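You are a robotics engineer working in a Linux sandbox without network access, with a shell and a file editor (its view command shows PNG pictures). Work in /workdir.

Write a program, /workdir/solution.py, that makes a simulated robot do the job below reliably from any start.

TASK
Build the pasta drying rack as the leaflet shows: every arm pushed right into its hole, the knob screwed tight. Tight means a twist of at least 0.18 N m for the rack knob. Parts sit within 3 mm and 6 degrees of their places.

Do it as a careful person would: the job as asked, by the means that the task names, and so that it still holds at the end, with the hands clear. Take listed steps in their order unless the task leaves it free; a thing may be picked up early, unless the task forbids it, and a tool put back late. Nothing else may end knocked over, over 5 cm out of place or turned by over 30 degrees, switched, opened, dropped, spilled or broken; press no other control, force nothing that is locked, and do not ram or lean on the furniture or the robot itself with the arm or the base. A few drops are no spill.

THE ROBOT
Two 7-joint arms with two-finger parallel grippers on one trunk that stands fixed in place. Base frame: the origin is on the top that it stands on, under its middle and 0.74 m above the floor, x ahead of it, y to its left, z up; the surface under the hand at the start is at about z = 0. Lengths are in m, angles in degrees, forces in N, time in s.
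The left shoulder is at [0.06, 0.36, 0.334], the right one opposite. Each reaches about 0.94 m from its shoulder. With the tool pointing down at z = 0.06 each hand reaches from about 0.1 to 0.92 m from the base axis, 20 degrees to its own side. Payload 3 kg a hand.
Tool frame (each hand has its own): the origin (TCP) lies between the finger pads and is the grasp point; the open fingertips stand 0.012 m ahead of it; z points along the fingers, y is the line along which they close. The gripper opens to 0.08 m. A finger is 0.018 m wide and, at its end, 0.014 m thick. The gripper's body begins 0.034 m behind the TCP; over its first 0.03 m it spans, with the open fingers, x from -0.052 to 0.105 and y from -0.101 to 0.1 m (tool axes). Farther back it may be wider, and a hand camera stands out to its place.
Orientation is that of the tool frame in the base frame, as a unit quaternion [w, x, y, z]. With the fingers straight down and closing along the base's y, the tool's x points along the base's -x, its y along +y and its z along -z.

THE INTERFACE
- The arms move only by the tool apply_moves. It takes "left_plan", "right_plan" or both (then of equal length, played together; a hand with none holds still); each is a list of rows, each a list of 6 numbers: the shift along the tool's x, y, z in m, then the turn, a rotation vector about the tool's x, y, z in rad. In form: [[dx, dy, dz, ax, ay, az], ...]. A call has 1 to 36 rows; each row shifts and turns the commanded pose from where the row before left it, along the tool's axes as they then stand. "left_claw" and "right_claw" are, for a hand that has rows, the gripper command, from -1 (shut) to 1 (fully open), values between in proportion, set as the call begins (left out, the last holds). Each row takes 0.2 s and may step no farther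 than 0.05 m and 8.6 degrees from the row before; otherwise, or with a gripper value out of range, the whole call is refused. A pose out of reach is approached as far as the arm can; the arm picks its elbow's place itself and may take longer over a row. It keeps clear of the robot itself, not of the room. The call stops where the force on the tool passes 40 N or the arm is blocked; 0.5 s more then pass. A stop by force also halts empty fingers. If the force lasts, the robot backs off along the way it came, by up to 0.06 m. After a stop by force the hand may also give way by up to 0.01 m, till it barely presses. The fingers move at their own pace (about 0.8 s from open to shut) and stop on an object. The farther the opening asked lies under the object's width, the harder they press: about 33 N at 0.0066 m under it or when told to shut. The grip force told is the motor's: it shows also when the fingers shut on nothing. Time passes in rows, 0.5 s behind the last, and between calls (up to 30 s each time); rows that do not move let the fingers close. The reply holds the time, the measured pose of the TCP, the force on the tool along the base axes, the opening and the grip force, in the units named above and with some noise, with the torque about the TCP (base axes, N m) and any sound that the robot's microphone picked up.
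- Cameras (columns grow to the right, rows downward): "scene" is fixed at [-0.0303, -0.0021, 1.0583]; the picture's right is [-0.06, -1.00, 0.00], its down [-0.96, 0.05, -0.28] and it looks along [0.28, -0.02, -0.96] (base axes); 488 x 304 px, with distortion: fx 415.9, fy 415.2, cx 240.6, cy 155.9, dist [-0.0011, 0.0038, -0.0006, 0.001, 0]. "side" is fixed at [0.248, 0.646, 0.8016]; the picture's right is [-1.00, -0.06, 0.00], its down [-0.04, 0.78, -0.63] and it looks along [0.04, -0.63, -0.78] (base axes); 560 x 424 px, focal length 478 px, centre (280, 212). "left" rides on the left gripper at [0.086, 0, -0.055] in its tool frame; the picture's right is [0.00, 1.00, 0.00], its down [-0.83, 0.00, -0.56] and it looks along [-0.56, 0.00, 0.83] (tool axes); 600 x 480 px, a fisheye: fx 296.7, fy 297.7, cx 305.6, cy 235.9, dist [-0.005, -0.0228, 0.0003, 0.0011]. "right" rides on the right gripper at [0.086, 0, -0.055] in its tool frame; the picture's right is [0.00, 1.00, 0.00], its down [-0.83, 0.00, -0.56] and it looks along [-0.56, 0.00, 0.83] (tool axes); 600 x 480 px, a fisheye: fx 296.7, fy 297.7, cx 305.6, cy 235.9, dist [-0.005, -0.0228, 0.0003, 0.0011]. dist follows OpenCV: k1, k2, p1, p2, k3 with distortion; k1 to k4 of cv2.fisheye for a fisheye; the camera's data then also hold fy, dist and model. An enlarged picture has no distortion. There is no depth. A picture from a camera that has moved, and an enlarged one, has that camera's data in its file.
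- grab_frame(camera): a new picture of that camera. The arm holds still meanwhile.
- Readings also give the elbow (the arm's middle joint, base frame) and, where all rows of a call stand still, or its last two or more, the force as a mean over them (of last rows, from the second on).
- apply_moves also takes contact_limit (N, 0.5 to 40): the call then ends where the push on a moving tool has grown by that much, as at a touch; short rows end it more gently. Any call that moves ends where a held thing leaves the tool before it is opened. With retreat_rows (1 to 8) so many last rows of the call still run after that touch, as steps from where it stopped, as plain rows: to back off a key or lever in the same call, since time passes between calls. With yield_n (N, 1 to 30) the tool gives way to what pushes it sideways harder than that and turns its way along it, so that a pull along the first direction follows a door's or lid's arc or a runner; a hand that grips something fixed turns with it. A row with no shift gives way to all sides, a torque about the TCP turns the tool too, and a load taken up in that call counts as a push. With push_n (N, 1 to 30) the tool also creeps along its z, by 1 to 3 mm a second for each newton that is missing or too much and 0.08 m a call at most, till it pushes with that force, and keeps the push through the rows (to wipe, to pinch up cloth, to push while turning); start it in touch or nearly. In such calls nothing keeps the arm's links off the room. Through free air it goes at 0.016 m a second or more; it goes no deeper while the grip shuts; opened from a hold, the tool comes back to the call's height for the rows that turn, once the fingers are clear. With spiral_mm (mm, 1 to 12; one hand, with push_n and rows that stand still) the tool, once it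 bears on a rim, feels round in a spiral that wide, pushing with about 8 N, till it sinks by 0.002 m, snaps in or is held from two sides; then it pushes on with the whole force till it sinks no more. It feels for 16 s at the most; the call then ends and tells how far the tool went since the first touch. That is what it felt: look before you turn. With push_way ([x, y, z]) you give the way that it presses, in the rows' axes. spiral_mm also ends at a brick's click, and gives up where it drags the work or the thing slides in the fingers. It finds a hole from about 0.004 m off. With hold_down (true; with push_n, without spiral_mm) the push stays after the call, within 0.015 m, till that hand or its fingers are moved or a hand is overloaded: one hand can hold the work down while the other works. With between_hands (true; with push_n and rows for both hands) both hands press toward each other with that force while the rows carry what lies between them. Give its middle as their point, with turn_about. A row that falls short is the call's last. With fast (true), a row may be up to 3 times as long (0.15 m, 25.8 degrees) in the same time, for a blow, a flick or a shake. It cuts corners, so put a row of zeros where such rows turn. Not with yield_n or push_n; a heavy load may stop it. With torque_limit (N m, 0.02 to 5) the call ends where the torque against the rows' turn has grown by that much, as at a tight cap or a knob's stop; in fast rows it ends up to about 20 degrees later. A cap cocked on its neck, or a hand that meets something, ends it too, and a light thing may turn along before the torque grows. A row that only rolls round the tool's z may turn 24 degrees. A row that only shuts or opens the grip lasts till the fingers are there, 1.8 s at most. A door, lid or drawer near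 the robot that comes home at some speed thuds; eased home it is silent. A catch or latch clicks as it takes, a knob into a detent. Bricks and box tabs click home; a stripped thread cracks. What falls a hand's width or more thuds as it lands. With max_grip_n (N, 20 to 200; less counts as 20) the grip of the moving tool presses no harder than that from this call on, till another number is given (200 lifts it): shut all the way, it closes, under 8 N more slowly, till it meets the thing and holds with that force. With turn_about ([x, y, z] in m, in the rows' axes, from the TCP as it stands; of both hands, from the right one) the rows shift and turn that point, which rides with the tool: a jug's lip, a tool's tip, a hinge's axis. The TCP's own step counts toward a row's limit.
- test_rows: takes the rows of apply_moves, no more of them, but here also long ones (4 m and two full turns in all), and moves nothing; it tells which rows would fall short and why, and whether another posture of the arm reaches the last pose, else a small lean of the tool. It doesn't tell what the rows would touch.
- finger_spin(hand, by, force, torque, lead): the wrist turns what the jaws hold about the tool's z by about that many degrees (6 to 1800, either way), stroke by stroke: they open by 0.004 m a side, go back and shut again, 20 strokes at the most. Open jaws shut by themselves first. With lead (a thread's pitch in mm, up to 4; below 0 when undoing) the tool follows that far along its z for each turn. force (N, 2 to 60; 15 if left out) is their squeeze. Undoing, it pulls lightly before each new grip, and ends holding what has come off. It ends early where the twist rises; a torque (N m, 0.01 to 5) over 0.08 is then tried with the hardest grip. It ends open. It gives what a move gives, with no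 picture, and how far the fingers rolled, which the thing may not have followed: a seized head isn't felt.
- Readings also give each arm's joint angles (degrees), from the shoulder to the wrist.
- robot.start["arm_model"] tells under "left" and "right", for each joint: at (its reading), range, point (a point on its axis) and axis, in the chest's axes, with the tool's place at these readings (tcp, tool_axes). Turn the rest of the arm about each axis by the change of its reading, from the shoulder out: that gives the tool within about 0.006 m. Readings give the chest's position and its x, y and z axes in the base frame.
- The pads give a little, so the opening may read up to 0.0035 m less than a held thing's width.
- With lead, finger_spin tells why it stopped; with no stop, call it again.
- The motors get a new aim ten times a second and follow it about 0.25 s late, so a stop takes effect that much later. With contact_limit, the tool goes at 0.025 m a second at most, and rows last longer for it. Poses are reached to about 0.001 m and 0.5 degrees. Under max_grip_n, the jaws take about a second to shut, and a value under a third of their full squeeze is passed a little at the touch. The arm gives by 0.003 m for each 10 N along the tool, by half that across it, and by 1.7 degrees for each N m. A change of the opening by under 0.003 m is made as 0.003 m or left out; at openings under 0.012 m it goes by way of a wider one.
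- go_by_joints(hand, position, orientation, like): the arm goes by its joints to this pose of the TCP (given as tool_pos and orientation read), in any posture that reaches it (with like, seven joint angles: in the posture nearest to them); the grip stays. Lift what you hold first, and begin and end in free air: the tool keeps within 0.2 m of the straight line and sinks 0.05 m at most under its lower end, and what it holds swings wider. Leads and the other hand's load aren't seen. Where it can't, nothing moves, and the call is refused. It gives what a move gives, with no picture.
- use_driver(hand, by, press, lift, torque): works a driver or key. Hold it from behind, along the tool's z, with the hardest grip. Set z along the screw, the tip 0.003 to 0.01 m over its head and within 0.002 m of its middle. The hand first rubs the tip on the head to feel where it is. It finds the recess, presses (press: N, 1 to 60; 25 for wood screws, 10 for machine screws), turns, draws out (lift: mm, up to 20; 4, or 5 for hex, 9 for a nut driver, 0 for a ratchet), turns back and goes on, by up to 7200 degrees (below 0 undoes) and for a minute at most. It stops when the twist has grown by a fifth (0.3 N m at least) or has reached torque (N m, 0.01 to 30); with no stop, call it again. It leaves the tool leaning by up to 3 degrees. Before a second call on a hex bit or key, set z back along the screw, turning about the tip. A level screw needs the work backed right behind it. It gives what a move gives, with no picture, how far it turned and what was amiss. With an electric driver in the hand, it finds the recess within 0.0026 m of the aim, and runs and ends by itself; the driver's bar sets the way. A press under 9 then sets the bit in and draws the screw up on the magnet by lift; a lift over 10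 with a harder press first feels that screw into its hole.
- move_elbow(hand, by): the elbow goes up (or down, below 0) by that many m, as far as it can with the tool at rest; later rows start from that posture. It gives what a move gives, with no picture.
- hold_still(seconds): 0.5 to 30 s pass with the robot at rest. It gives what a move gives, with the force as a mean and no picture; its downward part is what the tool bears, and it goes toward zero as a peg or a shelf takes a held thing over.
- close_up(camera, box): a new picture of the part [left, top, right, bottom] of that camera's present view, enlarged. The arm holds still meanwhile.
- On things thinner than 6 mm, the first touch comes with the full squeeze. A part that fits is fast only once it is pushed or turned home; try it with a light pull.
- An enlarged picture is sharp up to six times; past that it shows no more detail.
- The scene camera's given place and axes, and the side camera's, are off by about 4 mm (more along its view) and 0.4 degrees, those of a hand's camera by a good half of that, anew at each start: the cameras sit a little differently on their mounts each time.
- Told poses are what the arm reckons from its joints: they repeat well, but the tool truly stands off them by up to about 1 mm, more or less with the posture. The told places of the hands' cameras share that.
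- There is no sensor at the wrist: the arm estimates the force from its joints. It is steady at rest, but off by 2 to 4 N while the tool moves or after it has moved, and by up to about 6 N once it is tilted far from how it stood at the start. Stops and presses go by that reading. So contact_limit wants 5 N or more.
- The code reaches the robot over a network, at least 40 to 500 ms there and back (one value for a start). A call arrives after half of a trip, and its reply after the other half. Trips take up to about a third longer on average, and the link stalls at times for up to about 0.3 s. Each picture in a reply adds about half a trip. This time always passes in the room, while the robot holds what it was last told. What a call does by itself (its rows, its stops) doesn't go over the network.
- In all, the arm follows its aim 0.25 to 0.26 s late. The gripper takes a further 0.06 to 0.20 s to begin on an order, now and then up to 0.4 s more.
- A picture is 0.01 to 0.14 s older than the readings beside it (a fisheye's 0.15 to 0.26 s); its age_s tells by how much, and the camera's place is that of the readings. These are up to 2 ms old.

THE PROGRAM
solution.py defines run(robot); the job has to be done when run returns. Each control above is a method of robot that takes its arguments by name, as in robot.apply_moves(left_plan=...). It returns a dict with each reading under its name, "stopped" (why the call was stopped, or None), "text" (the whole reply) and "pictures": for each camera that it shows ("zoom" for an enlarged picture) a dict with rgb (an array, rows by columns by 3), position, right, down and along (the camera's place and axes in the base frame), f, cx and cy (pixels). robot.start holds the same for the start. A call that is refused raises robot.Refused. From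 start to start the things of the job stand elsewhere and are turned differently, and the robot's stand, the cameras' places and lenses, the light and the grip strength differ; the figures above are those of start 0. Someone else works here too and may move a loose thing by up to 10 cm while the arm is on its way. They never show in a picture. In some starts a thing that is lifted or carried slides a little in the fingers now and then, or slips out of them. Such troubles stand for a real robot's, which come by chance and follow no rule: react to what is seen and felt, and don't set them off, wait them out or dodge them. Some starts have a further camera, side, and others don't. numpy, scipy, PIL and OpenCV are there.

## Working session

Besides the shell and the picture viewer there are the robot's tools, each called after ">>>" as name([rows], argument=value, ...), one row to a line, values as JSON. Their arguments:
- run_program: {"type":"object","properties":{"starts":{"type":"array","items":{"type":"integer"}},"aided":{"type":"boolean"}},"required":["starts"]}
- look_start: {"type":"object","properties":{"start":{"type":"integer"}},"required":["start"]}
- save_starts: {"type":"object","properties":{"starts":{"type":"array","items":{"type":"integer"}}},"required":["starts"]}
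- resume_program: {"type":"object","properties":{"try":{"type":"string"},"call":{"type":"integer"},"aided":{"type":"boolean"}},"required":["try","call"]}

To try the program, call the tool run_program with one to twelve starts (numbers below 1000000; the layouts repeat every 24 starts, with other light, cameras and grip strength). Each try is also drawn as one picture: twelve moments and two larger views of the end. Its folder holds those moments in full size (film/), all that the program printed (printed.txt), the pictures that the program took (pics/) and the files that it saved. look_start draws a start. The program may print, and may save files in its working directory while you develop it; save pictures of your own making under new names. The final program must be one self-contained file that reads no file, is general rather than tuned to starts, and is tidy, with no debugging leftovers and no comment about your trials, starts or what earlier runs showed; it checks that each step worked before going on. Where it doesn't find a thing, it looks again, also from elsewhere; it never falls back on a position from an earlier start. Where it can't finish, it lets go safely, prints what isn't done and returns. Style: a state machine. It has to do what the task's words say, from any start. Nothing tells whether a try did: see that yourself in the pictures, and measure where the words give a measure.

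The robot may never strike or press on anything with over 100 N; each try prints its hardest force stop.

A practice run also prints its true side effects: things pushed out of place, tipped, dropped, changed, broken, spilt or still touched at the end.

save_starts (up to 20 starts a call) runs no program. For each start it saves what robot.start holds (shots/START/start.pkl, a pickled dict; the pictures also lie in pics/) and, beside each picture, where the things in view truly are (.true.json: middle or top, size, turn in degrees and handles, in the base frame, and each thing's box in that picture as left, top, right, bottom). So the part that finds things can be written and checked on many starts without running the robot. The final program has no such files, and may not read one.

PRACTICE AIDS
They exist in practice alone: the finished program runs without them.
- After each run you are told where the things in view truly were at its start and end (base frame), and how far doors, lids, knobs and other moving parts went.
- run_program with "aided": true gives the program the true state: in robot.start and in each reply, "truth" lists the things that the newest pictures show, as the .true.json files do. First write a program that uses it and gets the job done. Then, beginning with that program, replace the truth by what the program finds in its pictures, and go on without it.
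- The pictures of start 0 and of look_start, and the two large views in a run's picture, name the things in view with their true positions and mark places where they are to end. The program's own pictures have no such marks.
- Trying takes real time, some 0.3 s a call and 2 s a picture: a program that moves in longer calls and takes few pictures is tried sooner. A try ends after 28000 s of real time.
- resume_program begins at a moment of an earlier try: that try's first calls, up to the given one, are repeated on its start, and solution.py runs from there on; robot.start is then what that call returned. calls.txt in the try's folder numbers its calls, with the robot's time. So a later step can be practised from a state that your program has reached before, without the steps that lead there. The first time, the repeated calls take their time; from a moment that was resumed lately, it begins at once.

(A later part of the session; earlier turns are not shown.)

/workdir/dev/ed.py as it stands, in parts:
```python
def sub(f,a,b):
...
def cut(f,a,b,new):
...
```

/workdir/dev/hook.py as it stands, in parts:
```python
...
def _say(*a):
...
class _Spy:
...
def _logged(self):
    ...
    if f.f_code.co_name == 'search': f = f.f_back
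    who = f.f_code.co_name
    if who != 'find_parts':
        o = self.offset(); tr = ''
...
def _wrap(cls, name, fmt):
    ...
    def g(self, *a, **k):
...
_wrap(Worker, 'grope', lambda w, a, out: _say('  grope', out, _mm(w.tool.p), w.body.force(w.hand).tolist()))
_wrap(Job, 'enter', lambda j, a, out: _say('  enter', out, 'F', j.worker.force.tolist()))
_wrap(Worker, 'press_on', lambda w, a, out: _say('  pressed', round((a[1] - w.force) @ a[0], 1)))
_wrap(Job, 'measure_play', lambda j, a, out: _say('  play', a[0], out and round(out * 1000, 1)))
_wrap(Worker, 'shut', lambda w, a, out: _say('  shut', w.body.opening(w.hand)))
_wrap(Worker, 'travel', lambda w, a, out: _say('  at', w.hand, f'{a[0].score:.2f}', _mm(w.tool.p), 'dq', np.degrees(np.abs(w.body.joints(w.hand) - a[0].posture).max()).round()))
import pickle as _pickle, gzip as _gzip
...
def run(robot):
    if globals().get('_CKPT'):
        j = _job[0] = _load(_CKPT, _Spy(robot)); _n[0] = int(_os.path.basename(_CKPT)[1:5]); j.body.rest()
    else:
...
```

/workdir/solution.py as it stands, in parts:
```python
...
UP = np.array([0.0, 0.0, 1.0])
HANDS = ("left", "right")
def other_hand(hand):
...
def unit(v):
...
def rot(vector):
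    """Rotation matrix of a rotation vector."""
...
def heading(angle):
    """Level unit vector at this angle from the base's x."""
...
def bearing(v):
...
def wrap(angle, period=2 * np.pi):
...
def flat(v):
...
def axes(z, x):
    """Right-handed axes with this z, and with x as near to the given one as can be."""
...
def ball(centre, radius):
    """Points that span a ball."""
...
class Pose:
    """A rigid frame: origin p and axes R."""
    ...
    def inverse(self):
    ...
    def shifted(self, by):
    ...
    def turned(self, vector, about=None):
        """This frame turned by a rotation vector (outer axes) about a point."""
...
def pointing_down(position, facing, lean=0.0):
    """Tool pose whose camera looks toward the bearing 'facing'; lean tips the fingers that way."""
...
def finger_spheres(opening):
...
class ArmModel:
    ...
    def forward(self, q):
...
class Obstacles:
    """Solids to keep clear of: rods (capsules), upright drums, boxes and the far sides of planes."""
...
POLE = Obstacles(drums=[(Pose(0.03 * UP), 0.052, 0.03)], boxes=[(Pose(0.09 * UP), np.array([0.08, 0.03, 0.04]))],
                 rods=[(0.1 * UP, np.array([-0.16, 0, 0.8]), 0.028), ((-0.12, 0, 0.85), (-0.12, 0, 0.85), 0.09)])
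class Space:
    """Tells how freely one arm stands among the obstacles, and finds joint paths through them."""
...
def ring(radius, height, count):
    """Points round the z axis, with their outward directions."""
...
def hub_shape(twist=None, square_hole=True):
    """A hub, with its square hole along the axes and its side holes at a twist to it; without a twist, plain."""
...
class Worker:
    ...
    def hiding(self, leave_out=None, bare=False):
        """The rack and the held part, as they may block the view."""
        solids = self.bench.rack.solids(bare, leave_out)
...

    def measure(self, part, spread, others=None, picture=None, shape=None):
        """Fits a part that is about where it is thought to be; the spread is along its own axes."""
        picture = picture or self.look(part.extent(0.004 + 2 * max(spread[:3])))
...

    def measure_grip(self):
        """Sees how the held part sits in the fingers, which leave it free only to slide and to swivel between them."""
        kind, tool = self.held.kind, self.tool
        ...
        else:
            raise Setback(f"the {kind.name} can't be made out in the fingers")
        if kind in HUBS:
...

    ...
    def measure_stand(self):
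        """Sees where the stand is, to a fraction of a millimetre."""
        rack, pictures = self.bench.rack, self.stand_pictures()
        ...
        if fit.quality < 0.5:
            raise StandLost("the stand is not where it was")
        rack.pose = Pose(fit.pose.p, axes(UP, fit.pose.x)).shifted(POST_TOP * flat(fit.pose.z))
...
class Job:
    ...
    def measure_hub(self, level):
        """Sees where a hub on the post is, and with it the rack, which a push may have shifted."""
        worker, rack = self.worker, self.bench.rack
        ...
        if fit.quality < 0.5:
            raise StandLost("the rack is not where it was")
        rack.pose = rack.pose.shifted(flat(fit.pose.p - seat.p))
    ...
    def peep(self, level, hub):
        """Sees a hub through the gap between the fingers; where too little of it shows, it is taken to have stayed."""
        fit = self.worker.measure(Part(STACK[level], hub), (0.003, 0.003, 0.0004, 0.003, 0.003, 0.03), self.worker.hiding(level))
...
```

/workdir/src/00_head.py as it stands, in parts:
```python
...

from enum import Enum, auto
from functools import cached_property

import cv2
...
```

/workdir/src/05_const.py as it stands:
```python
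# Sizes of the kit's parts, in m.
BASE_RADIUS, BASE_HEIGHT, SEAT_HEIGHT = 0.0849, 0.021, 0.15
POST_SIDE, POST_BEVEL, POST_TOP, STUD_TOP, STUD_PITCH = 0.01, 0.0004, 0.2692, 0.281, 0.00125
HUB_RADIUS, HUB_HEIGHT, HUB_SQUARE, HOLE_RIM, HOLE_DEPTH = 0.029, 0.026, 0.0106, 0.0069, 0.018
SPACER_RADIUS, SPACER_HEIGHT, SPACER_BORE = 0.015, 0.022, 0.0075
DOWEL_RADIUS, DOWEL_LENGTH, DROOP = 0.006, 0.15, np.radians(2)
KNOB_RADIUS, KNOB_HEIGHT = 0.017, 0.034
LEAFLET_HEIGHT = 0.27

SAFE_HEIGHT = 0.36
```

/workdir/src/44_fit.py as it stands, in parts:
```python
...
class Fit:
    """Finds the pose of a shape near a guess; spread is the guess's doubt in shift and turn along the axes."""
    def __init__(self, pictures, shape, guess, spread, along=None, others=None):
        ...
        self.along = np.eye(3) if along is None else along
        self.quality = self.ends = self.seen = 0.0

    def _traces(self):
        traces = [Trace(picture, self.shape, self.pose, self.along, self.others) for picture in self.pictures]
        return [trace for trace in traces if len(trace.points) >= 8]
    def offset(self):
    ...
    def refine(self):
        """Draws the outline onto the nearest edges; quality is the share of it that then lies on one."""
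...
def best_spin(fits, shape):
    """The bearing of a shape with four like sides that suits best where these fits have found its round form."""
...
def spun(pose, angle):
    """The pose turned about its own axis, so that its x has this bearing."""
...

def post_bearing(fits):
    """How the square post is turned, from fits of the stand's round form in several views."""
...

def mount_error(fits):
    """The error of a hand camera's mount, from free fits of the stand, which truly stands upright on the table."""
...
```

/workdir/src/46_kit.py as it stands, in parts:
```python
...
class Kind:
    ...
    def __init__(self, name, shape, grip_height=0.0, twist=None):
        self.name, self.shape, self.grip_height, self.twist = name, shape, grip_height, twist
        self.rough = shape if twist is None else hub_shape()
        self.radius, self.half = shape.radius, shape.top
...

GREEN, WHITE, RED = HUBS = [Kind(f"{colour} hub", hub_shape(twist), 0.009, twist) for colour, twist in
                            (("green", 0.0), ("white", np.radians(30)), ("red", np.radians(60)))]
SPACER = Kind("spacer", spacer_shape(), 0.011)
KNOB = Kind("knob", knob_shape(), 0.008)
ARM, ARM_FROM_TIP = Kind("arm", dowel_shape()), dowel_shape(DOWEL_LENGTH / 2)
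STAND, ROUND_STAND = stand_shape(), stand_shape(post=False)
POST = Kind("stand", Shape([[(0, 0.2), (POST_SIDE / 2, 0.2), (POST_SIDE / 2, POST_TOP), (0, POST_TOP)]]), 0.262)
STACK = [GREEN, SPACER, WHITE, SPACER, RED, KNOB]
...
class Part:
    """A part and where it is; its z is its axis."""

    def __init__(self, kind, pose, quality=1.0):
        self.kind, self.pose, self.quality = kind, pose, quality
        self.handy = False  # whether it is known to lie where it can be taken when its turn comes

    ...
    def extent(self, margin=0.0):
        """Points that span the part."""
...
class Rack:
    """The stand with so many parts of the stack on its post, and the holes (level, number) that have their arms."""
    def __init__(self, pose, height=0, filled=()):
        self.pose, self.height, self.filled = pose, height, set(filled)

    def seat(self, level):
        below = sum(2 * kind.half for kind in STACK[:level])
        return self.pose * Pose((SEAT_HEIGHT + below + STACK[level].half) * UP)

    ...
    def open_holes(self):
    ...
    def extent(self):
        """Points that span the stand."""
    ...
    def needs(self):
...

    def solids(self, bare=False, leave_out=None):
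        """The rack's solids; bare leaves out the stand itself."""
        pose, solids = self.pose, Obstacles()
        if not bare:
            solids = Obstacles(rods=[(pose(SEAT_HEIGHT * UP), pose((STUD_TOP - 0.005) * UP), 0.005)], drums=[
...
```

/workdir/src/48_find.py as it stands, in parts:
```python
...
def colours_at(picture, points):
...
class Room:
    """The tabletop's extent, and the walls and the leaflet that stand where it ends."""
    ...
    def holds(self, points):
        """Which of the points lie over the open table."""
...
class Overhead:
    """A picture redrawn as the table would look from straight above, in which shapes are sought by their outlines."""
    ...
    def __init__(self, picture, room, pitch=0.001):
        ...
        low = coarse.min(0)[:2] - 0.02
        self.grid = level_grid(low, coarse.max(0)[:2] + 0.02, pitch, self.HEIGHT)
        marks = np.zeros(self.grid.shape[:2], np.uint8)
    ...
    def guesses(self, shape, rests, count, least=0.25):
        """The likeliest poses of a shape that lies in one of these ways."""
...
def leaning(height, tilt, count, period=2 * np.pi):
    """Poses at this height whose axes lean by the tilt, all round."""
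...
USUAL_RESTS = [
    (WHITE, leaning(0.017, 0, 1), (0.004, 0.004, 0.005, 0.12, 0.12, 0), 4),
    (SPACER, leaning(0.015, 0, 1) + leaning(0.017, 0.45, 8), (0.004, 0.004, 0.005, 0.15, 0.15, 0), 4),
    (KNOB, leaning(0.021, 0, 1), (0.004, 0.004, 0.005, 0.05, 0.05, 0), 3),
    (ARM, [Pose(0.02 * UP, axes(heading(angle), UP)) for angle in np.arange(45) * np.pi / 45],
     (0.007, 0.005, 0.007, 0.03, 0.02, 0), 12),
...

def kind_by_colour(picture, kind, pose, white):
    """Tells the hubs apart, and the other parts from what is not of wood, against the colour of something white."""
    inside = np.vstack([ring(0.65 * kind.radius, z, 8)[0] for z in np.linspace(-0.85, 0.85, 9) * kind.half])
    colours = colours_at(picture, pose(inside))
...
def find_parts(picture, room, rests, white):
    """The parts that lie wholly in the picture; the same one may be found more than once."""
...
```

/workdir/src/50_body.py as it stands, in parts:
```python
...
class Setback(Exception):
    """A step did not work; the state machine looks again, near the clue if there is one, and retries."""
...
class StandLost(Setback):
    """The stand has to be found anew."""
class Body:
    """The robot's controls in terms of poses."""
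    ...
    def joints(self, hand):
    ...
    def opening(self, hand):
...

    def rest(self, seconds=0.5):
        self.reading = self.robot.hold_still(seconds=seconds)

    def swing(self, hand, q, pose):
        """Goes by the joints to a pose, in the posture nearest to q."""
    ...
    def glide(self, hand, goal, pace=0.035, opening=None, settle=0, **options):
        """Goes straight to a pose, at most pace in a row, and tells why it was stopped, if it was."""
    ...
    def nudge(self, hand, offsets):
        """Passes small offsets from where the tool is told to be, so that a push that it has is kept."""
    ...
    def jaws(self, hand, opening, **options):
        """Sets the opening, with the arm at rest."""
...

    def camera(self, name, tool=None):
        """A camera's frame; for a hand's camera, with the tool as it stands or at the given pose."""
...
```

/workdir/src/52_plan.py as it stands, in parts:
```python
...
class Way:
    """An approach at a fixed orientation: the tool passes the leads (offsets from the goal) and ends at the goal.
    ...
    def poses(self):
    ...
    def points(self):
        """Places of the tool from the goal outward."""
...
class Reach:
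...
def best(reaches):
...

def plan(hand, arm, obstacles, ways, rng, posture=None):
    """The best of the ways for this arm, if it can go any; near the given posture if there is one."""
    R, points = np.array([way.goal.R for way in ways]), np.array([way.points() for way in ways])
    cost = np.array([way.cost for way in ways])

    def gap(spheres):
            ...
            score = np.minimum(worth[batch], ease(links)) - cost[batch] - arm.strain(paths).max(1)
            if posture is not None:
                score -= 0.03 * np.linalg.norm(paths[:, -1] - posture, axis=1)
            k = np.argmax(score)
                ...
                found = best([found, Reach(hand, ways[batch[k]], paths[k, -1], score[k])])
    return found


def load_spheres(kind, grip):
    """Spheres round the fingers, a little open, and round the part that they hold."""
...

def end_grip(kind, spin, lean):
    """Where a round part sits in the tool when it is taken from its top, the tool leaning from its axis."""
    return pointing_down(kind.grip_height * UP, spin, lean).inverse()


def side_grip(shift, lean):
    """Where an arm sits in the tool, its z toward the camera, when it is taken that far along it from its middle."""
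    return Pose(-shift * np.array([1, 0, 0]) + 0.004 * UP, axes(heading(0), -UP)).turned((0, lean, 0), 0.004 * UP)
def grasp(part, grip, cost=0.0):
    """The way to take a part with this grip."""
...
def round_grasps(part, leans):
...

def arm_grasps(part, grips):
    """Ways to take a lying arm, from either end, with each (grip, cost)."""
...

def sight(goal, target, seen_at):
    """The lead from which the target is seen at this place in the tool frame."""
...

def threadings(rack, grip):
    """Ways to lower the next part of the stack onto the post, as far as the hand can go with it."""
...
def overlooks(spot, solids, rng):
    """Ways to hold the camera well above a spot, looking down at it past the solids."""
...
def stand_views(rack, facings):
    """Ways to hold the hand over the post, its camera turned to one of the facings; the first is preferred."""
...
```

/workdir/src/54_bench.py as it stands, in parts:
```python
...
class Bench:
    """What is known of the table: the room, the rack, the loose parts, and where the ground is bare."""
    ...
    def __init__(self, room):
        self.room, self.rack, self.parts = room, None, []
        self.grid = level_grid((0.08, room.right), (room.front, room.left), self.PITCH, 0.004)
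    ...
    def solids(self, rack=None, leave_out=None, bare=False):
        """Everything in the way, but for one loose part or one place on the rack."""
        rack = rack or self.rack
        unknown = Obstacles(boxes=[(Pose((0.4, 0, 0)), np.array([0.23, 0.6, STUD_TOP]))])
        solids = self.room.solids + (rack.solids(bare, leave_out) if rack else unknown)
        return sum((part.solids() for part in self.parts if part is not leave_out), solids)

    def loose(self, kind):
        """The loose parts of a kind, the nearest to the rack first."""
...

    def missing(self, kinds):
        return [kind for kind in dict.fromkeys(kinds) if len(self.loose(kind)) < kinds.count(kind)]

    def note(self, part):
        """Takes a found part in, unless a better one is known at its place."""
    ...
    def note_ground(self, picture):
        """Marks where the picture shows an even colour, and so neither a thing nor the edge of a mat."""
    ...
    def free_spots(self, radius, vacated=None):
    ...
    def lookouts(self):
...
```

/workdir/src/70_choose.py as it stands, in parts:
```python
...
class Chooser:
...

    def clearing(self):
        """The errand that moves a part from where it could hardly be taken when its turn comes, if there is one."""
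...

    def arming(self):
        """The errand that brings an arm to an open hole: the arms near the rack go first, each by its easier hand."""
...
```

View /workdir/dev/v.png

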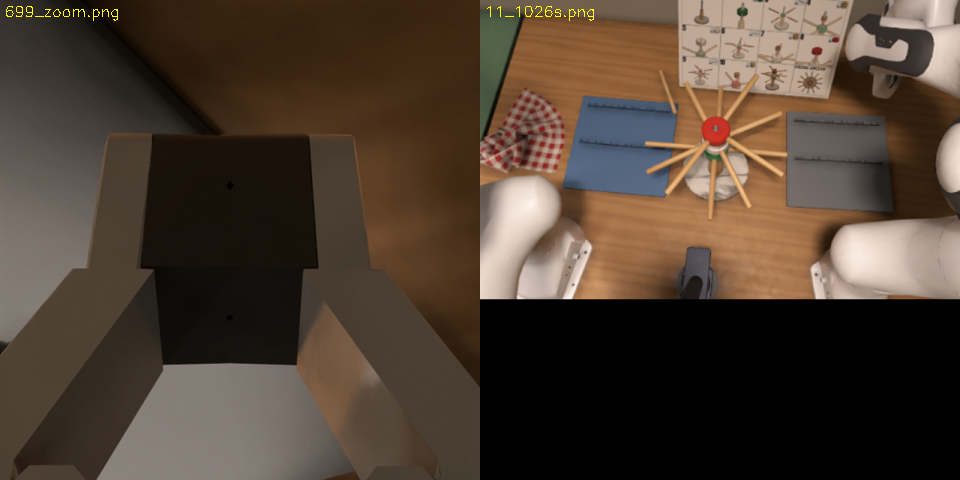

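```bash
cd /workdir && cp -r src /tmp/src_v1 && cat > src/90_job.py <<'P'
# ---------------------------------------------------------------- the job


class State(Enum):
    SURVEY = auto()
    FIND_STAND = auto()
    CALIBRATE = auto()
    SEARCH = auto()
    MOVE_STAND = auto()
    CHOOSE = auto()
    PICK = auto()
    SET_DOWN = auto()
    THREAD = auto()
    INSERT = auto()
    PUSH = auto()
    SCREW = auto()
    TIGHTEN = auto()
    INSPECT = auto()
    RECOVER = auto()
    FINISH = auto()
    END = auto()


class Job:
    """The state machine: each state is the method of its name, which returns the next state."""

    def __init__(self, robot):
        self.body, self.state = Body(robot), State.SURVEY
        self.bench = self.worker = self.gauge = self.chooser = self.errand = self.trouble = self.clue = None
        self.calibrated = self.sited = False
        self.inspected = True
        self.white = {}  # how each hand's camera shows something white
        self.setbacks = Counter()  # by the number of parts that the rack then lacked

    def run(self):
        while self.state is not State.END:
            try:
                self.state = getattr(self, self.state.name.lower())()
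            except (Setback, self.body.robot.Refused) as trouble:
                self.trouble, self.state = trouble, State.RECOVER

    def survey(self):
        """Lifts both hands over the table and sees where its edges, the walls and the leaflet are."""
        body = self.body
        for hand, side in zip(HANDS, (1, -1)):
            here = body.pose(hand)
            body.glide(hand, here.shifted(max(0, SAFE_HEIGHT - here.p[2]) * UP))
            body.glide(hand, pointing_down((0.38, 0.36 * side, 0.42), 0), settle=2)
        pictures = [body.look(hand) for hand in HANDS]
        self.bench = Bench(Room(pictures))
        for picture in pictures:
            self.bench.note_ground(picture)
        self.worker = Worker(body, self.bench)
        self.gauge, self.chooser = Gauge(self.worker), Chooser(self.worker)
        return State.FIND_STAND

    def find_stand(self):
        """Seeks the stand's base with the cameras as they are, and then from over one place after another."""
        worker, rack = self.worker, self.bench.rack
        rack.pose, self.calibrated = None, False
        overheads = (worker.hand for spot in self.bench.lookouts() if worker.hover(spot))
        for camera in chain(HANDS, ["scene"], overheads):
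            rack.pose = self.gauge.spot_stand(camera)
            if rack.pose:
                return State.CHOOSE
        raise StandLost("the stand is not to be seen")

    def calibrate(self):
        """Looks at the stand from three sides with each hand, to correct its camera and to see how the post is turned."""
        worker, rack, fits = self.worker, self.bench.rack, []
        for hand in HANDS:
            toward = bearing(rack.pose.p - self.body.arms[hand].shoulder)
            for turn in np.radians([-60, 0, 60]):
                views = stand_views(rack, toward + turn + np.radians([0, -20, 20, -40, 40]))
                worker.travel(worker.plan(hand, views, self.bench.solids()))
                fits.append(self.gauge.fit_stand(ROUND_STAND, (0.007, 0.007, 0.005, 0.005, 0.005, 0)))
            base = fits[-1].pose(ring(0.06, BASE_HEIGHT, 60)[0])
            self.white.setdefault(hand, np.median(colours_at(fits[-1].pictures[0], base), axis=0))
            self.body.correction[hand] *= mount_error(fits[-3:])
        self.gauge.stand_bearing(fits)
        self.gauge.stand()
        self.calibrated = True
        return State.CHOOSE

    def search(self):
        """Looks over the table, from the clue outward, till no part is missing."""
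        bench, clue = self.bench, self.clue
        spots, self.clue = bench.lookouts(), None
        if clue is None:
            clue = bench.rack.pose.p
        else:
            self.look_over(flat(clue))
        spot = clue
        while spots and bench.missing():
            spot = spots.pop(np.argmin([np.linalg.norm(other - clue) + np.linalg.norm(other - spot) / 2 for other in spots]))
            self.look_over(spot)
        if bench.missing():
            raise Setback(f"no {bench.missing()[0].name} is to be found")
        return State.CHOOSE

    def look_over(self, spot):
        """Notes the parts and the bare ground round a spot; once things have gone wrong, parts may lie anyhow."""
        worker, bench = self.worker, self.bench
        if worker.hover(spot):
            picture = worker.look(spot + ring(0.2, 0, 16)[0])
            picture.blockers += POLE + bench.rack.solids()
            bench.note_ground(picture)
            odd = [rests for rests in ODD_RESTS if self.setbacks and rests[0].rough in [kind.rough for kind in bench.missing()]]
            for part in find_parts(picture, bench.room, USUAL_RESTS + odd, self.white[worker.hand]):
                bench.note(part)

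    def move_stand(self):
        """Lifts the bare stand by its post to a place near by, if the hands couldn't reach round it where it is."""
        worker, rack = self.worker, self.bench.rack
        site = self.chooser.better_site()
        if site:
            ways = [grasp(Part(POST, rack.pose), end_grip(POST, spin, 0)) for spin in np.arange(4) * np.pi / 2]
            reach = worker.plan_either(ways, self.bench.solids(bare=True))
            worker.travel(reach, POST.opening)
            worker.take(Part(POST, self.gauge.stand()), reach.way)
            here, hold = worker.tool, reach.way.grip.inverse()
            self.body.glide(worker.hand, here.shifted(0.012 * UP), pace=0.004)
            self.body.glide(worker.hand, (site * hold).shifted(0.012 * UP), pace=0.008)
            self.body.glide(worker.hand, site * hold, pace=0.002, settle=2)
            worker.release()
            rack.pose = Pose(flat(worker.tool.p), site.R)
            worker.exits = [worker.tool.shifted(0.1 * UP)]
            worker.leave()
            self.gauge.stand()
        self.sited = True
        return State.CHOOSE

    def choose(self):
        """Sees to what is not known or not right yet, and then picks the next step of the leaflet."""
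        bench, rack = self.bench, self.bench.rack
        for wanted, state in ((rack.pose is None, State.FIND_STAND), (self.worker.held, State.SET_DOWN),
                              (not self.calibrated, State.CALIBRATE), (not self.inspected, State.INSPECT),
                              (rack.proud, State.PUSH), (self.clue is not None or bench.missing(), State.SEARCH),
                              (not self.sited, State.MOVE_STAND), (not rack.faults(), State.FINISH),
                              (not rack.needs(), State.TIGHTEN)):
            if wanted:
                return state
        self.errand = self.chooser.next_errand()
        if not self.errand:
            nearest = bench.loose(ARM if rack.open_holes() else STACK[rack.height])[0]
            bench.parts.remove(nearest)
            raise Setback(f"the next {nearest.kind.name} can't be reached", nearest.pose.p)
        return State.PICK

    def pick(self):
        """Looks at the part once more from close by, takes it and lifts it."""
        worker, part, way = self.worker, self.errand.part, self.errand.reach.way
        kind, expected = part.kind, way.goal * way.grip
        worker.travel(self.errand.reach, kind.opening)
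        spread = (0.004, 0.003, 0.004, 0.02, 0.03, 0) if kind is ARM else (0.003, 0.003, 0.004, 0.1, 0.1, 0)
        fit = self.gauge.fit(Part(kind, expected), spread, self.gauge.hiding(), kind.rough)
        part.pose = fit.pose
        distance, angle = expected.gap(fit.pose)
        if fit.quality > 0.45 and (distance > 0.012 or angle > 0.2):
            return State.CHOOSE
        self.bench.parts.remove(part)
        if fit.quality <= 0.45:
            raise Setback(f"the {kind.name} is not where it was", expected.p)
        worker.take(part, way)
        worker.leave(pace=0.015)
        self.gauge.grip()
        return self.errand.then

    def set_down(self):
        """Puts the held part on a bare spot, as nearly upright as its grip allows."""
        worker, kind = self.worker, self.worker.held.kind
        reach = self.chooser.setting_down(worker.hand, worker.held)
        worker.travel(reach)
        goal = reach.way.goal
        worker.exits = reach.way.poses()
        worker.move(goal.shifted(0.018 * UP))
        worker.feel(goal.shifted(-0.012 * UP))
        part = Part(kind, worker.tool * worker.held.pose, 0.0, handy=True)
        worker.release()
        worker.leave()
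        if part.tilt < 0.15:
            self.bench.note(part)
        else:
            self.clue = part.pose.p
        return State.CHOOSE

    def over_post(self):
        """Brings the held part just over the stud, and returns its way down."""
        worker = self.worker
        worker.travel(self.chooser.threading(worker.hand, worker.held.pose))
        self.gauge.stand()
        way = min(threadings(self.bench.rack, self.gauge.grip()), key=lambda way: worker.tool.gap(way.goal)[1])
        worker.exits = way.poses()[::-1]
        worker.aim(worker.exits[0])
        return way

    def thread(self):
        """Lowers a hub or a spacer onto the post, lets it slide to its seat and sees that it is there."""
        worker, rack = self.worker, self.bench.rack
        kind, way = worker.held.kind, self.over_post()
        if not worker.work_in(way.goal):
            raise StandLost(f"the {kind.name} doesn't go onto the post")
        worker.release()
        worker.leave()
        if not self.gauge.on_post(rack.seat(rack.height)):
            raise Setback(f"the {kind.name} is not on its seat", rack.pose.p)
        rack.height += 1
        return State.CHOOSE

    def insert(self):
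        """Brings the held arm before its hole, pushes it in till the rack pushes back, and sees that it stays."""
        worker, gauge, rack, hole = self.worker, self.gauge, self.bench.rack, self.errand.hole
        reach = self.chooser.insertion(worker.hand, hole, [(worker.held.pose, 0)])
        worker.travel(reach)
        view, above, before = reach.way.leads
        hub = gauge.hub(hole[0])
        seat = rack.arm(hole).shifted((hub.p - rack.arm(hole).p)[2] * UP)
        worker.move((seat * worker.held.pose.inverse()).shifted(above), settle=1)
        for _ in range(3):
            goal = seat * gauge.grip().inverse()
            worker.exits = [goal.shifted(before), goal.shifted(above)]
            worker.aim(goal.shifted(before))
            if self.enter(hole, hub):
                break
            worker.move(goal.shifted(before), pace=0.002)
        else:
            raise Setback("the arm doesn't find its hole")
        worker.press(goal, -seat.z)
        worker.release()
        worker.exits = [goal.shifted(0.04 * UP), goal.shifted(view)]
        worker.leave()
        gauge.hub(hole[0])
        if not gauge.arm(hole):
            raise Setback("the arm is not in its hole", seat.p)
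        return State.CHOOSE

    def enter(self, hole, hub):
        """Puts the held arm's tip into the hole, and tells whether it went in rather than pushed the rack away."""
        worker, rack, level = self.worker, self.bench.rack, hole[0]
        inward, free = -rack.arm(hole).z, worker.force
        hub = self.gauge.peep(level, hub)
        way = rack.arm(hole, hub)((HOLE_DEPTH - ARM.half) * UP) - (worker.tool * worker.held.pose)(-ARM.half * UP)
        worker.wriggle(way - (way @ inward) * inward, (way @ inward + 0.006) * inward)
        return (free - worker.force) @ inward < 3.5 and (self.gauge.peep(level, hub).p - hub.p) @ inward < 0.0025

    def push(self):
        """Pushes an arm that stands proud of its seat home, with shut fingers on its end."""
        worker, rack = self.worker, self.bench.rack
        hole, home = rack.proud.popitem()
        self.inspected = False
        reach = worker.plan_either(pushings(home), self.bench.solids(leave_out=hole))
        worker.travel(reach, 0.0)
        worker.exits = reach.way.poses()[::-1]
        worker.move(worker.exits[0])
        worker.press(reach.way.goal, -home.z)
        worker.move(worker.exits[0], pace=0.002)
        self.setbacks[len(rack.needs())] += 1
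        return State.CHOOSE

    def screw(self):
        """Sets the knob on the stud and gives it its first turns."""
        worker = self.worker
        way = self.over_post()
        worker.feel(way.goal, 6)
        if abs((worker.tool * worker.held.pose).p[2] - KNOB.half - STUD_TOP) > 0.004:
            raise Setback("the knob doesn't meet the stud")
        worker.spin(720)
        self.bench.rack.height += 1
        return State.TIGHTEN

    def tighten(self):
        """Turns the knob till it is down on the hub and has stood the full twist twice."""
        worker, rack, level = self.worker, self.bench.rack, len(STACK) - 1
        reach = worker.plan_either(round_grasps(Part(KNOB, rack.seat(level)), [0]), self.bench.solids(leave_out=level))
        worker.travel(reach, KNOB.opening)
        self.gauge.hub(level - 1)
        worker.exits, stops = reach.way.poses(), 0
        for _ in range(8):
            knob = self.gauge.knob()
            if knob is None:
                rack.height -= 1
                raise Setback("the knob is not on the stud", rack.pose.p)
            if stops >= 2 and knob.p[2] < rack.seat(level).p[2] + 0.002:
                rack.tight, self.inspected = True, False
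                return State.CHOOSE
            worker.aim(Pose(knob.p + KNOB.grip_height * UP, axes(-UP, worker.tool.x)))
            stops = stops + 1 if worker.spin(1800) else 0
        raise Setback("the knob doesn't get tight")

    def inspect(self):
        """Looks at the rack from all round, and notes what is truly on it."""
        worker, gauge, rack = self.worker, self.gauge, self.bench.rack
        if rack.height < len(STACK) - 1 and not rack.open_holes():
            worker.travel(worker.plan_either(stand_views(rack, np.arange(8) * np.pi / 4), self.bench.solids()))
            gauge.stand()
            if gauge.on_post(rack.seat(rack.height)):
                rack.height += 1
            elif perched := gauge.on_post(rack.pose * Pose((POST_TOP + STACK[rack.height].half) * UP)):
                self.bench.note(Part(STACK[rack.height], perched, handy=True))
        for number in range(4):
            holes = [hole for hole in rack.holes(rack.height) if hole[1] == number]
            for aside in (0, 0.6, -0.6):
                if holes:
                    worker.travel(worker.plan_either(arm_views(rack, holes, aside), self.bench.solids()))
                    gauge.hub(rack.holes(rack.height)[-1][0])
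                    holes = [hole for hole in holes if not gauge.arm(hole) and hole in rack.filled]
            rack.filled -= set(holes)
        self.inspected = True
        return State.CHOOSE

    def recover(self):
        """Gets the hand clear after a setback and decides how to go on."""
        worker, trouble = self.worker, self.trouble
        stage = len(self.bench.rack.needs()) if worker else None
        self.setbacks[stage] += 1
        if not worker or self.setbacks[stage] > PATIENCE:
            return State.FINISH
        worker.shun()
        worker.leave()
        if getattr(trouble, "clue", None) is not None:
            self.clue = trouble.clue
        if isinstance(trouble, StandLost):
            return State.FIND_STAND
        if worker.held and self.setbacks[stage] % 2:
            return self.errand.then
        if self.bench.rack.pose and np.linalg.norm(flat(worker.tool.p - self.bench.rack.pose.p)) < 0.3:
            self.inspected = False
        return State.CHOOSE

    def finish(self):
        """Puts down what is still held, takes the hands clear and tells what isn't done."""
        if self.worker:
            with suppress(Setback, self.body.robot.Refused):
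                if self.worker.held:
                    self.set_down()
            with suppress(Setback, self.body.robot.Refused):
                self.worker.stand_back()
        faults = self.bench.rack.faults() if self.bench else ["nothing is built"]
        print(f"Not done: {'; '.join(faults)} ({self.trouble})." if faults else "The rack is built.")
        return State.END


def run(robot):
    Job(robot).run()
P
cat > src/60_worker.py <<'P'
# ---------------------------------------------------------------- moving

PARKED = np.radians([-22, -72, 0, 144, 0, 110, -22])
HEADROOM = Obstacles(planes=[(UP, 0.05)])


class Worker:
    """Moves one hand at a time among the things on the bench."""

    def __init__(self, body, bench):
        self.body, self.bench = body, bench
        self.rng = np.random.default_rng(0)
        self.hand = HANDS[0]
        self.held = None  # the part in that hand, with its pose in the tool frame
        self.exits = []  # the poses that lead from a tight place back to free air
        self.reach, self.snags = None, []  # the last reach, and those that ended in a setback

    @property
    def tool(self):
        return self.body.pose(self.hand)

    @property
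    def force(self):
        return self.body.force(self.hand)

    def other_arm(self, hand, parked):
        other = other_hand(hand)
        centres, radii = self.body.arms[other].spheres(PARKED if parked else self.body.joints(other), finger_spheres(0.08))
        near = slice(None) if not parked else radii > 0.03
        return Obstacles(rods=[(c, c, r + Space.SELF_MARGIN / 2) for c, r in zip(centres[0, near], radii[near])])

    def plan(self, hand, ways, solids):
        """The best of the ways for a hand; those that have failed before count as hard."""
        posture = self.body.joints(hand) if hand == self.hand else PARKED
        snags = [snag.way.goal for snag in self.snags if snag.hand == hand]
        costs = [way.cost + 0.6 * sum(np.dot(way.goal.gap(snag), (100, 3)) < 1 for snag in snags) for way in ways]
        return ways and plan(hand, self.body.arms[hand], solids + self.other_arm(hand, True), ways, costs, self.rng, posture)

    def plan_either(self, ways, solids):
        """Plans for the hand that is at work, and for the other as well if that one is free to rest and has it hard."""
        reach = self.plan(self.hand, ways, solids)
        if self.held or (reach and reach.score > 0.5):
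            return reach
        return best([reach, self.plan(other_hand(self.hand), ways, solids)])

    def shun(self):
        self.snags += filter(None, [self.reach])
        self.reach = None

    def travel(self, reach, opening=None):
        """Takes the hand to the beginning of its way, with the other arm parked."""
        if not reach:
            raise Setback("out of reach")
        self.leave()
        self.reach = reach
        self.park(other_hand(reach.hand))
        self.hand = reach.hand
        beginning = (reach.way.poses() + [reach.way.goal])[0]
        self._route(self.hand, reach.posture, beginning)
        self.move(beginning, settle=2, opening=opening)

    def hover(self, spot):
        """Takes a camera over a spot of the table, and tells whether that could be done."""
        bench = self.bench
        standing = sum((arm.foot for arm in self.body.arms.values()), POLE + bench.rack.solids())
        near_table = bench.room.holds(spot + ring(0.08, 0, 8)[0]).any()
        reach = near_table and self.plan_either(overlooks(spot, standing, self.rng), bench.solids())
        if reach:
            self.travel(reach)
        return bool(reach)

    def leave(self, **options):
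        """Goes back to free air."""
        exits, self.exits = self.exits, []
        for pose in exits:
            self.body.glide(self.hand, pose, settle=2 * (pose is exits[-1]), **options)
        self.check()

    def park(self, hand):
        if np.abs(self.body.joints(hand) - PARKED).max() > 0.2:
            self._route(hand, PARKED, self.body.arms[hand].forward(PARKED))

    def stand_back(self):
        self.leave()
        self.park(other_hand(self.hand))
        self.park(self.hand)

    def _route(self, hand, goal, pose):
        arm, here = self.body.arms[hand], self.body.joints(hand)
        riding = finger_spheres(self.body.opening(hand))
        if self.held and hand == self.hand:
            riding = np.vstack([riding, self.held.spheres()])
        space = Space(arm, self.bench.solids() + HEADROOM + self.other_arm(hand, False), riding)
        route = space.route(here, goal, self.rng) or space.route(here, goal, self.rng, 0.008)
        if route is None:
            raise Setback("no free path")
        for corner in route:
            count = int(np.abs((corner - here) / [1, 1, 1, 1, 1.5, 1.5, 2.6]).max()) + 1
            for q in np.linspace(here, corner, count + 1)[1:]:
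                try:
                    self.check(self.body.swing(hand, q, pose if np.allclose(q, goal) else arm.forward(q)))
                except self.body.robot.Refused:
                    for step in np.linspace(here, q, 5)[1:]:
                        self.check(self.body.glide(hand, arm.forward(step)))
                here = q

    def check(self, stopped=None):
        """Raises if the held part is gone or the move was stopped."""
        if self.held and not self.grips(self.held.kind):
            name, self.held = self.held.kind.name, None
            raise Setback(f"the {name} slipped out", self.tool.p)
        if stopped:
            raise Setback(stopped)

    def grips(self, kind):
        return -0.0055 < self.body.opening(self.hand) - 2 * kind.radius < 0.003

    def move(self, pose, **options):
        """Goes straight through free air."""
        for _ in range(2):
            self.check(self.body.glide(self.hand, pose, **options))
            distance, angle = self.tool.gap(pose)
            if distance < 0.003 and angle < 0.04:
                return
        raise Setback("the arm fell short")

    def aim(self, pose):
        """Goes to a pose as exactly as the arm can."""
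        self.move(pose, settle=1)
        if self.tool.gap(pose)[0] > 0.0005:
            self.move(pose, settle=1)

    def feel(self, pose, limit=7):
        """Goes slowly toward a pose till it touches something, and tells how much of the way is left."""
        way = unit(pose.p - self.tool.p)
        self.body.glide(self.hand, pose, pace=0.005, contact_limit=limit)
        self.check()
        return float((pose.p - self.tool.p) @ way)

    def grope(self, way):
        """Presses lightly along the way and circles ever wider; tells whether the held part dropped in."""
        start, across = self.tool.p, axes(way, self.tool.y)
        self.body.nudge(self.hand, [0.0025 * way])
        for radius in (0.001, 0.0015, 0.002, 0.0025):
            circle = ring(radius, 0, 12)[0] @ across.T
            self.check(self.body.nudge(self.hand, [*circle, circle[0], np.zeros(3)]))
            if (self.tool.p - start) @ way > 0.0015:
                return True
        self.body.nudge(self.hand, [-0.0025 * way])
        return False

    def work_in(self, goal):
        """Feels its way to a pose, past the rims that the held part catches on; tells whether it got there."""
        way = unit(goal.p - self.tool.p)
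        for _ in range(4):
            if self.feel(goal) < 0.0025:
                return True
            if not self.grope(way):
                return False
            goal = self.tool.shifted(((goal.p - self.tool.p) @ way) * way)
        return False

    def wriggle(self, aside, ahead):
        """Steps aside and goes ahead in a narrow helix, so that a tip that grazes a rim slips past it."""
        circles = np.tile(ring(0.0006, 0, 7)[0], (2, 1)) @ axes(ahead, self.tool.y).T
        helix = circles + np.linspace(0, 1, len(circles))[:, None] * ahead
        self.check(self.body.nudge(self.hand, aside + np.array([np.zeros(3), *helix, ahead, ahead])))

    def press(self, goal, way):
        """Goes slowly to a pose, and on along the way in tiny steps till something pushes back."""
        free = self.force
        self.move(goal.shifted(-0.001 * way), pace=0.003, settle=2)
        for _ in range(5):
            if (free - self.force) @ way > 3.5:
                break
            self.check(self.body.nudge(self.hand, [0.0007 * way] * 2))

    def take(self, part, way):
        """Goes down round a part with the grip of this way, and shuts the fingers on it."""
        kind, goal = part.kind, part.pose * way.grip.inverse()
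        self.exits = [goal.shifted(way.leads[0])]
        self.move(goal.shifted(-0.035 * goal.z))
        if all(self.feel(goal) > 0.0035 for _ in range(2)):
            raise Setback(f"the hand met something at the {kind.name}", part.pose.p)
        self.body.jaws(self.hand, 0.0)
        if not self.grips(kind):
            self.body.jaws(self.hand, kind.opening)
            raise Setback(f"the fingers missed the {kind.name}", part.pose.p)
        self.held = Part(kind, self.tool.inverse() * part.pose)

    def release(self):
        self.body.jaws(self.hand, self.held.kind.opening)
        self.held = None

    def spin(self, degrees):
        """Screws the knob on by so much, ending with open fingers; tells whether it stood the full twist."""
        self.held = None
        return "torque asked for" in (self.body.spin(self.hand, degrees) or "")

    def look(self, points=None):
        return self.body.look(self.hand, points)
P
cat > src/65_gauge.py <<'P'
# ---------------------------------------------------------------- measuring


class Gauge:
    """Measures things with the camera of the hand that is at work, and keeps what is known of the rack up to date."""

    def __init__(self, worker):
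        self.worker, self.rack = worker, worker.bench.rack

    def hiding(self, leave_out=None, bare=False):
        """The rack and the held part, as they may block the view."""
        solids, held = self.rack.solids(bare, leave_out), self.worker.held
        return solids + Part(held.kind, self.worker.tool * held.pose).solids() if held else solids

    def fit(self, part, spread, others, shape=None):
        """Fits a part that is about where it is thought to be; the spread is along its own axes."""
        picture = self.worker.look(part.extent(0.004 + 2 * max(spread[:3])))
        return Fit([picture], shape or part.kind.shape, part.pose, spread, part.pose.R, others).search()

    def grip(self):
        """Sees how the held part sits in the fingers, which leave it free only to slide and to swivel between them."""
        held, tool = self.worker.held, self.worker.tool
        kind, part = held.kind, Part(held.kind, tool * held.pose)
        picture, fits = self.worker.look(part.extent(0.008)), []
        for scale in (1, 4):
            spread = np.array([0.002 * scale, 0.0006, 0.002 * scale, 0.01, 0.05 * scale, 0.01])
            fits.append(Fit([picture], kind.rough, part.pose, spread, tool.R).search())
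            if fits[-1].quality > 0.6:
                break
        fit = max(fits, key=lambda fit: fit.quality)
        if fit.quality < 0.42:
            raise Setback(f"the {kind.name} can't be made out in the fingers")
        if kind in HUBS and part.tilt < UPRIGHT:
            pose = spun(fit.pose, best_spin([fit], kind.shape))
            fit = Fit([picture], kind.shape, pose, (0.0005, 0.0005, 0.0005, 0.01, 0.01, 0.04), pose.R).refine()
        held.pose = tool.inverse() * fit.pose
        return held.pose

    def spot_stand(self, camera):
        """Where the stand is, roughly, if this camera shows it."""
        body = self.worker.body
        for _, guess in Overhead(body.look(camera), self.worker.bench.room, 0.003).guesses(ROUND_STAND, [Pose()], 2):
            picture, built = body.look(camera, Rack(guess).extent()), Rack(guess, self.rack.height)
            fit = Fit([picture], ROUND_STAND, guess, (0.006, 0.006, 0.004, 0.003, 0.003, 0), others=built.solids(True)).search()
            if fit.quality > 0.5:
                return Pose(flat(fit.pose.p), rot(self.rack.bearing * UP))
        return None

    def fit_stand(self, shape, spread):
        """Fits the stand to a picture of the whole of it and one of its stud."""
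        rack, look = self.rack, self.worker.look
        pictures = [look(rack.extent()), look(ball(rack.pose((POST_TOP - 0.008) * UP), 0.028))]
        fit = Fit(pictures, shape, rack.pose, spread, others=self.hiding(bare=True)).search()
        if fit.quality < 0.5:
            raise StandLost("the stand is not where it was")
        return fit

    def stand(self):
        """Sees where the stand is, to a fraction of a millimetre."""
        pose = self.fit_stand(STAND, (0.003, 0.003, 0.0005, 0.001, 0.001, 0)).pose
        self.rack.pose = Pose(pose.p, axes(UP, pose.x)).shifted(POST_TOP * flat(pose.z))
        return self.rack.pose

    def stand_bearing(self, fits):
        """Finds how the stand is turned, by its post while that shows and else by its top hub."""
        rack, shape = self.rack, STAND
        if RED in STACK[:rack.height]:
            level, shape = STACK.index(RED), RED.shape
            seats = [Rack(fit.pose).seat(level) for fit in fits]
            fits = [Fit(fit.pictures, RED.rough, seat, (0.001, 0.001, 0.001, 0.02, 0.02, 0), others=self.hiding(level)).search()
                    for fit, seat in zip(fits, seats)]
        rack.bearing += wrap(square_bearing(fits, shape) - rack.bearing, np.pi / 2)
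        rack.pose = spun(rack.pose, rack.bearing)

    def on_post(self, pose):
        """Where the next part of the stack is, if it is on the post at about this pose."""
        kind = STACK[self.rack.height]
        fit = self.fit(Part(kind, pose), (0.001, 0.001, 0.002, 0.02, 0.02, 0), self.hiding(), kind.rough)
        return fit.pose if fit.quality > 0.5 and abs(fit.pose.p[2] - pose.p[2]) < 0.003 else None

    def hub(self, level):
        """Sees where a hub on the post is, and with it the rack, which a push may have shifted."""
        seat = self.rack.seat(level)
        fit = self.fit(Part(STACK[level], seat), (0.002, 0.002, 0.0007, 0.02, 0.02, 0.04), self.hiding(level))
        if fit.quality < 0.45:
            raise StandLost("the rack is not where it was")
        self.rack.pose = self.rack.pose.shifted(flat(fit.pose.p - seat.p))
        return fit.pose

    def peep(self, level, hub):
        """Sees a hub through the gap between the fingers; where too little of it shows, it is taken to have stayed."""
        fit = self.fit(Part(STACK[level], hub), (0.003, 0.003, 0.0004, 0.003, 0.003, 0.03), self.hiding(level))
        return fit.pose if fit.quality > 0.5 and fit.seen > 0.12 else hub

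    def arm(self, hole):
        """Tells whether a hole has an arm in it; if so, notes that, and whether it stands proud of its seat."""
        rack, seat = self.rack, self.rack.arm(hole)
        picture = self.worker.look(Part(ARM, seat).extent(0.02))
        tip = (seat * Pose(-ARM.half * UP)).turned(-DROOP * seat.y)
        for out in (0.001, 0.009):
            fit = Fit([picture], ARM_FROM_TIP, tip.shifted(out * tip.z), (0.001, 0.001, 0.004, 0.04, 0.025, 0),
                      tip.R, self.hiding(hole)).search()
            if fit.quality > 0.5 and fit.seen > 0.5:
                play = out + fit.offset()[2]
                rack.filled.add(hole)
                if play > MOST_PLAY:
                    rack.proud[hole] = fit.pose * Pose((ARM.half - play) * UP)
                return True
        return False

    def knob(self):
        """Where the knob is on the stud, if it is there."""
        level = STACK.index(KNOB)
        guess = self.rack.seat(level).shifted(0.003 * UP)
        fit = self.fit(Part(KNOB, guess), (0.0007, 0.0007, 0.004, 0.02, 0.02, 0), self.hiding(level))
        return fit.pose if fit.quality > 0.45 else None
P
./py - <<'P'
from ed import *
sub('00_head.py','''from enum import Enum, auto
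from functools import cached_property
''','''from collections import Counter
from contextlib import suppress
from enum import Enum, auto
from functools import cached_property
from itertools import chain
''')
sub('05_const.py','''SAFE_HEIGHT = 0.36''','''SAFE_HEIGHT = 0.36  # of the tool, over all that stands on the table
UPRIGHT = 0.6  # the greatest tilt, in rad, of a part that still stands on its foot
MOST_PLAY = 0.0025  # by which an arm may stand out of its seat
KNOB_TORQUE = 0.27  # N m: tight with a margin
PATIENCE = 10  # setbacks at one step before the job is given up''')
sub('50_body.py','''    def camera(self''','''    def spin(self, hand, degrees):
        """Screws on what is between the fingers, and tells why it stopped early, if it did."""
        self.reading = self.robot.finger_spin(hand=hand, by=degrees, force=20, torque=KNOB_TORQUE, lead=1000 * STUD_PITCH)
        return self.reading["stopped"]

    def camera(self''')
sub('50_body.py','''    def rest(self, seconds=0.5):
        self.reading = self.robot.hold_still(seconds=seconds)

''','')
cut('44_fit.py','def post_bearing','def mount_error','''def square_bearing(fits, shape):
    """How a shape with four like sides is turned, from fits of its round form in several views."""
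    rough, doubt = best_spin(fits, shape), (0.0003, 0.0003, 0.0003, 0.001, 0.001, 0.05)
    fits = [Fit(fit.pictures, shape, spun(fit.pose, rough), doubt, others=fit.others).refine() for fit in fits]
    return rough + np.average([fit.offset()[5] for fit in fits], weights=[1 / fit.covariance[5, 5] for fit in fits])


''')
sub('44_fit.py','''        self.quality = self.ends = self.seen = 0.0

''','''        self.quality = self.ends = self.seen = 0.0
        self.covariance = np.diag(self.spread ** 2)

''')
sub('46_kit.py','self.rough = shape if twist is None else hub_shape()','self.rough = shape if twist is None else PLAIN_HUB')
sub('46_kit.py','''GREEN, WHITE, RED = HUBS''','''PLAIN_HUB = hub_shape()
GREEN, WHITE, RED = HUBS''')
sub('46_kit.py','''    def __init__(self, kind, pose, quality=1.0):
        self.kind, self.pose, self.quality = kind, pose, quality
        self.handy = False  #''','''    def __init__(self, kind, pose, quality=1.0, handy=False):
        self.kind, self.pose, self.quality = kind, pose, quality
        self.handy = handy  #''')
sub('46_kit.py','''        self.pose, self.height, self.filled = pose, height, set(filled)
''','''        self.pose, self.height, self.filled = pose, height, set(filled)
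        self.bearing = 0.0  # of the post's sides, as last seen
        self.proud = {}  # by hole, the pose to which an arm has yet to be pushed
        self.tight = False
''')
sub('46_kit.py','''    def solids(self, bare=False, leave_out=None):
        """The rack's solids; bare leaves out the stand itself."""
        pose, solids = self.pose, Obstacles()
''','''    def faults(self):
        """What keeps the rack from being finished, in words."""
        lacking = [f"{count} x {name} not fitted" for name, count in Counter(kind.name for kind in self.needs()).items()]
        return lacking + ["an arm is not right in"] * bool(self.proud) + ["the knob is not tight"] * (not self.tight)

    def solids(self, bare=False, leave_out=None):
        """The rack's solids, or all the space where it may be; bare leaves out the stand itself."""
        pose, solids = self.pose, Obstacles()
        if pose is None:
            return Obstacles(boxes=[(Pose((0.4, 0, 0)), np.array([0.23, 0.6, STUD_TOP]))])
''')
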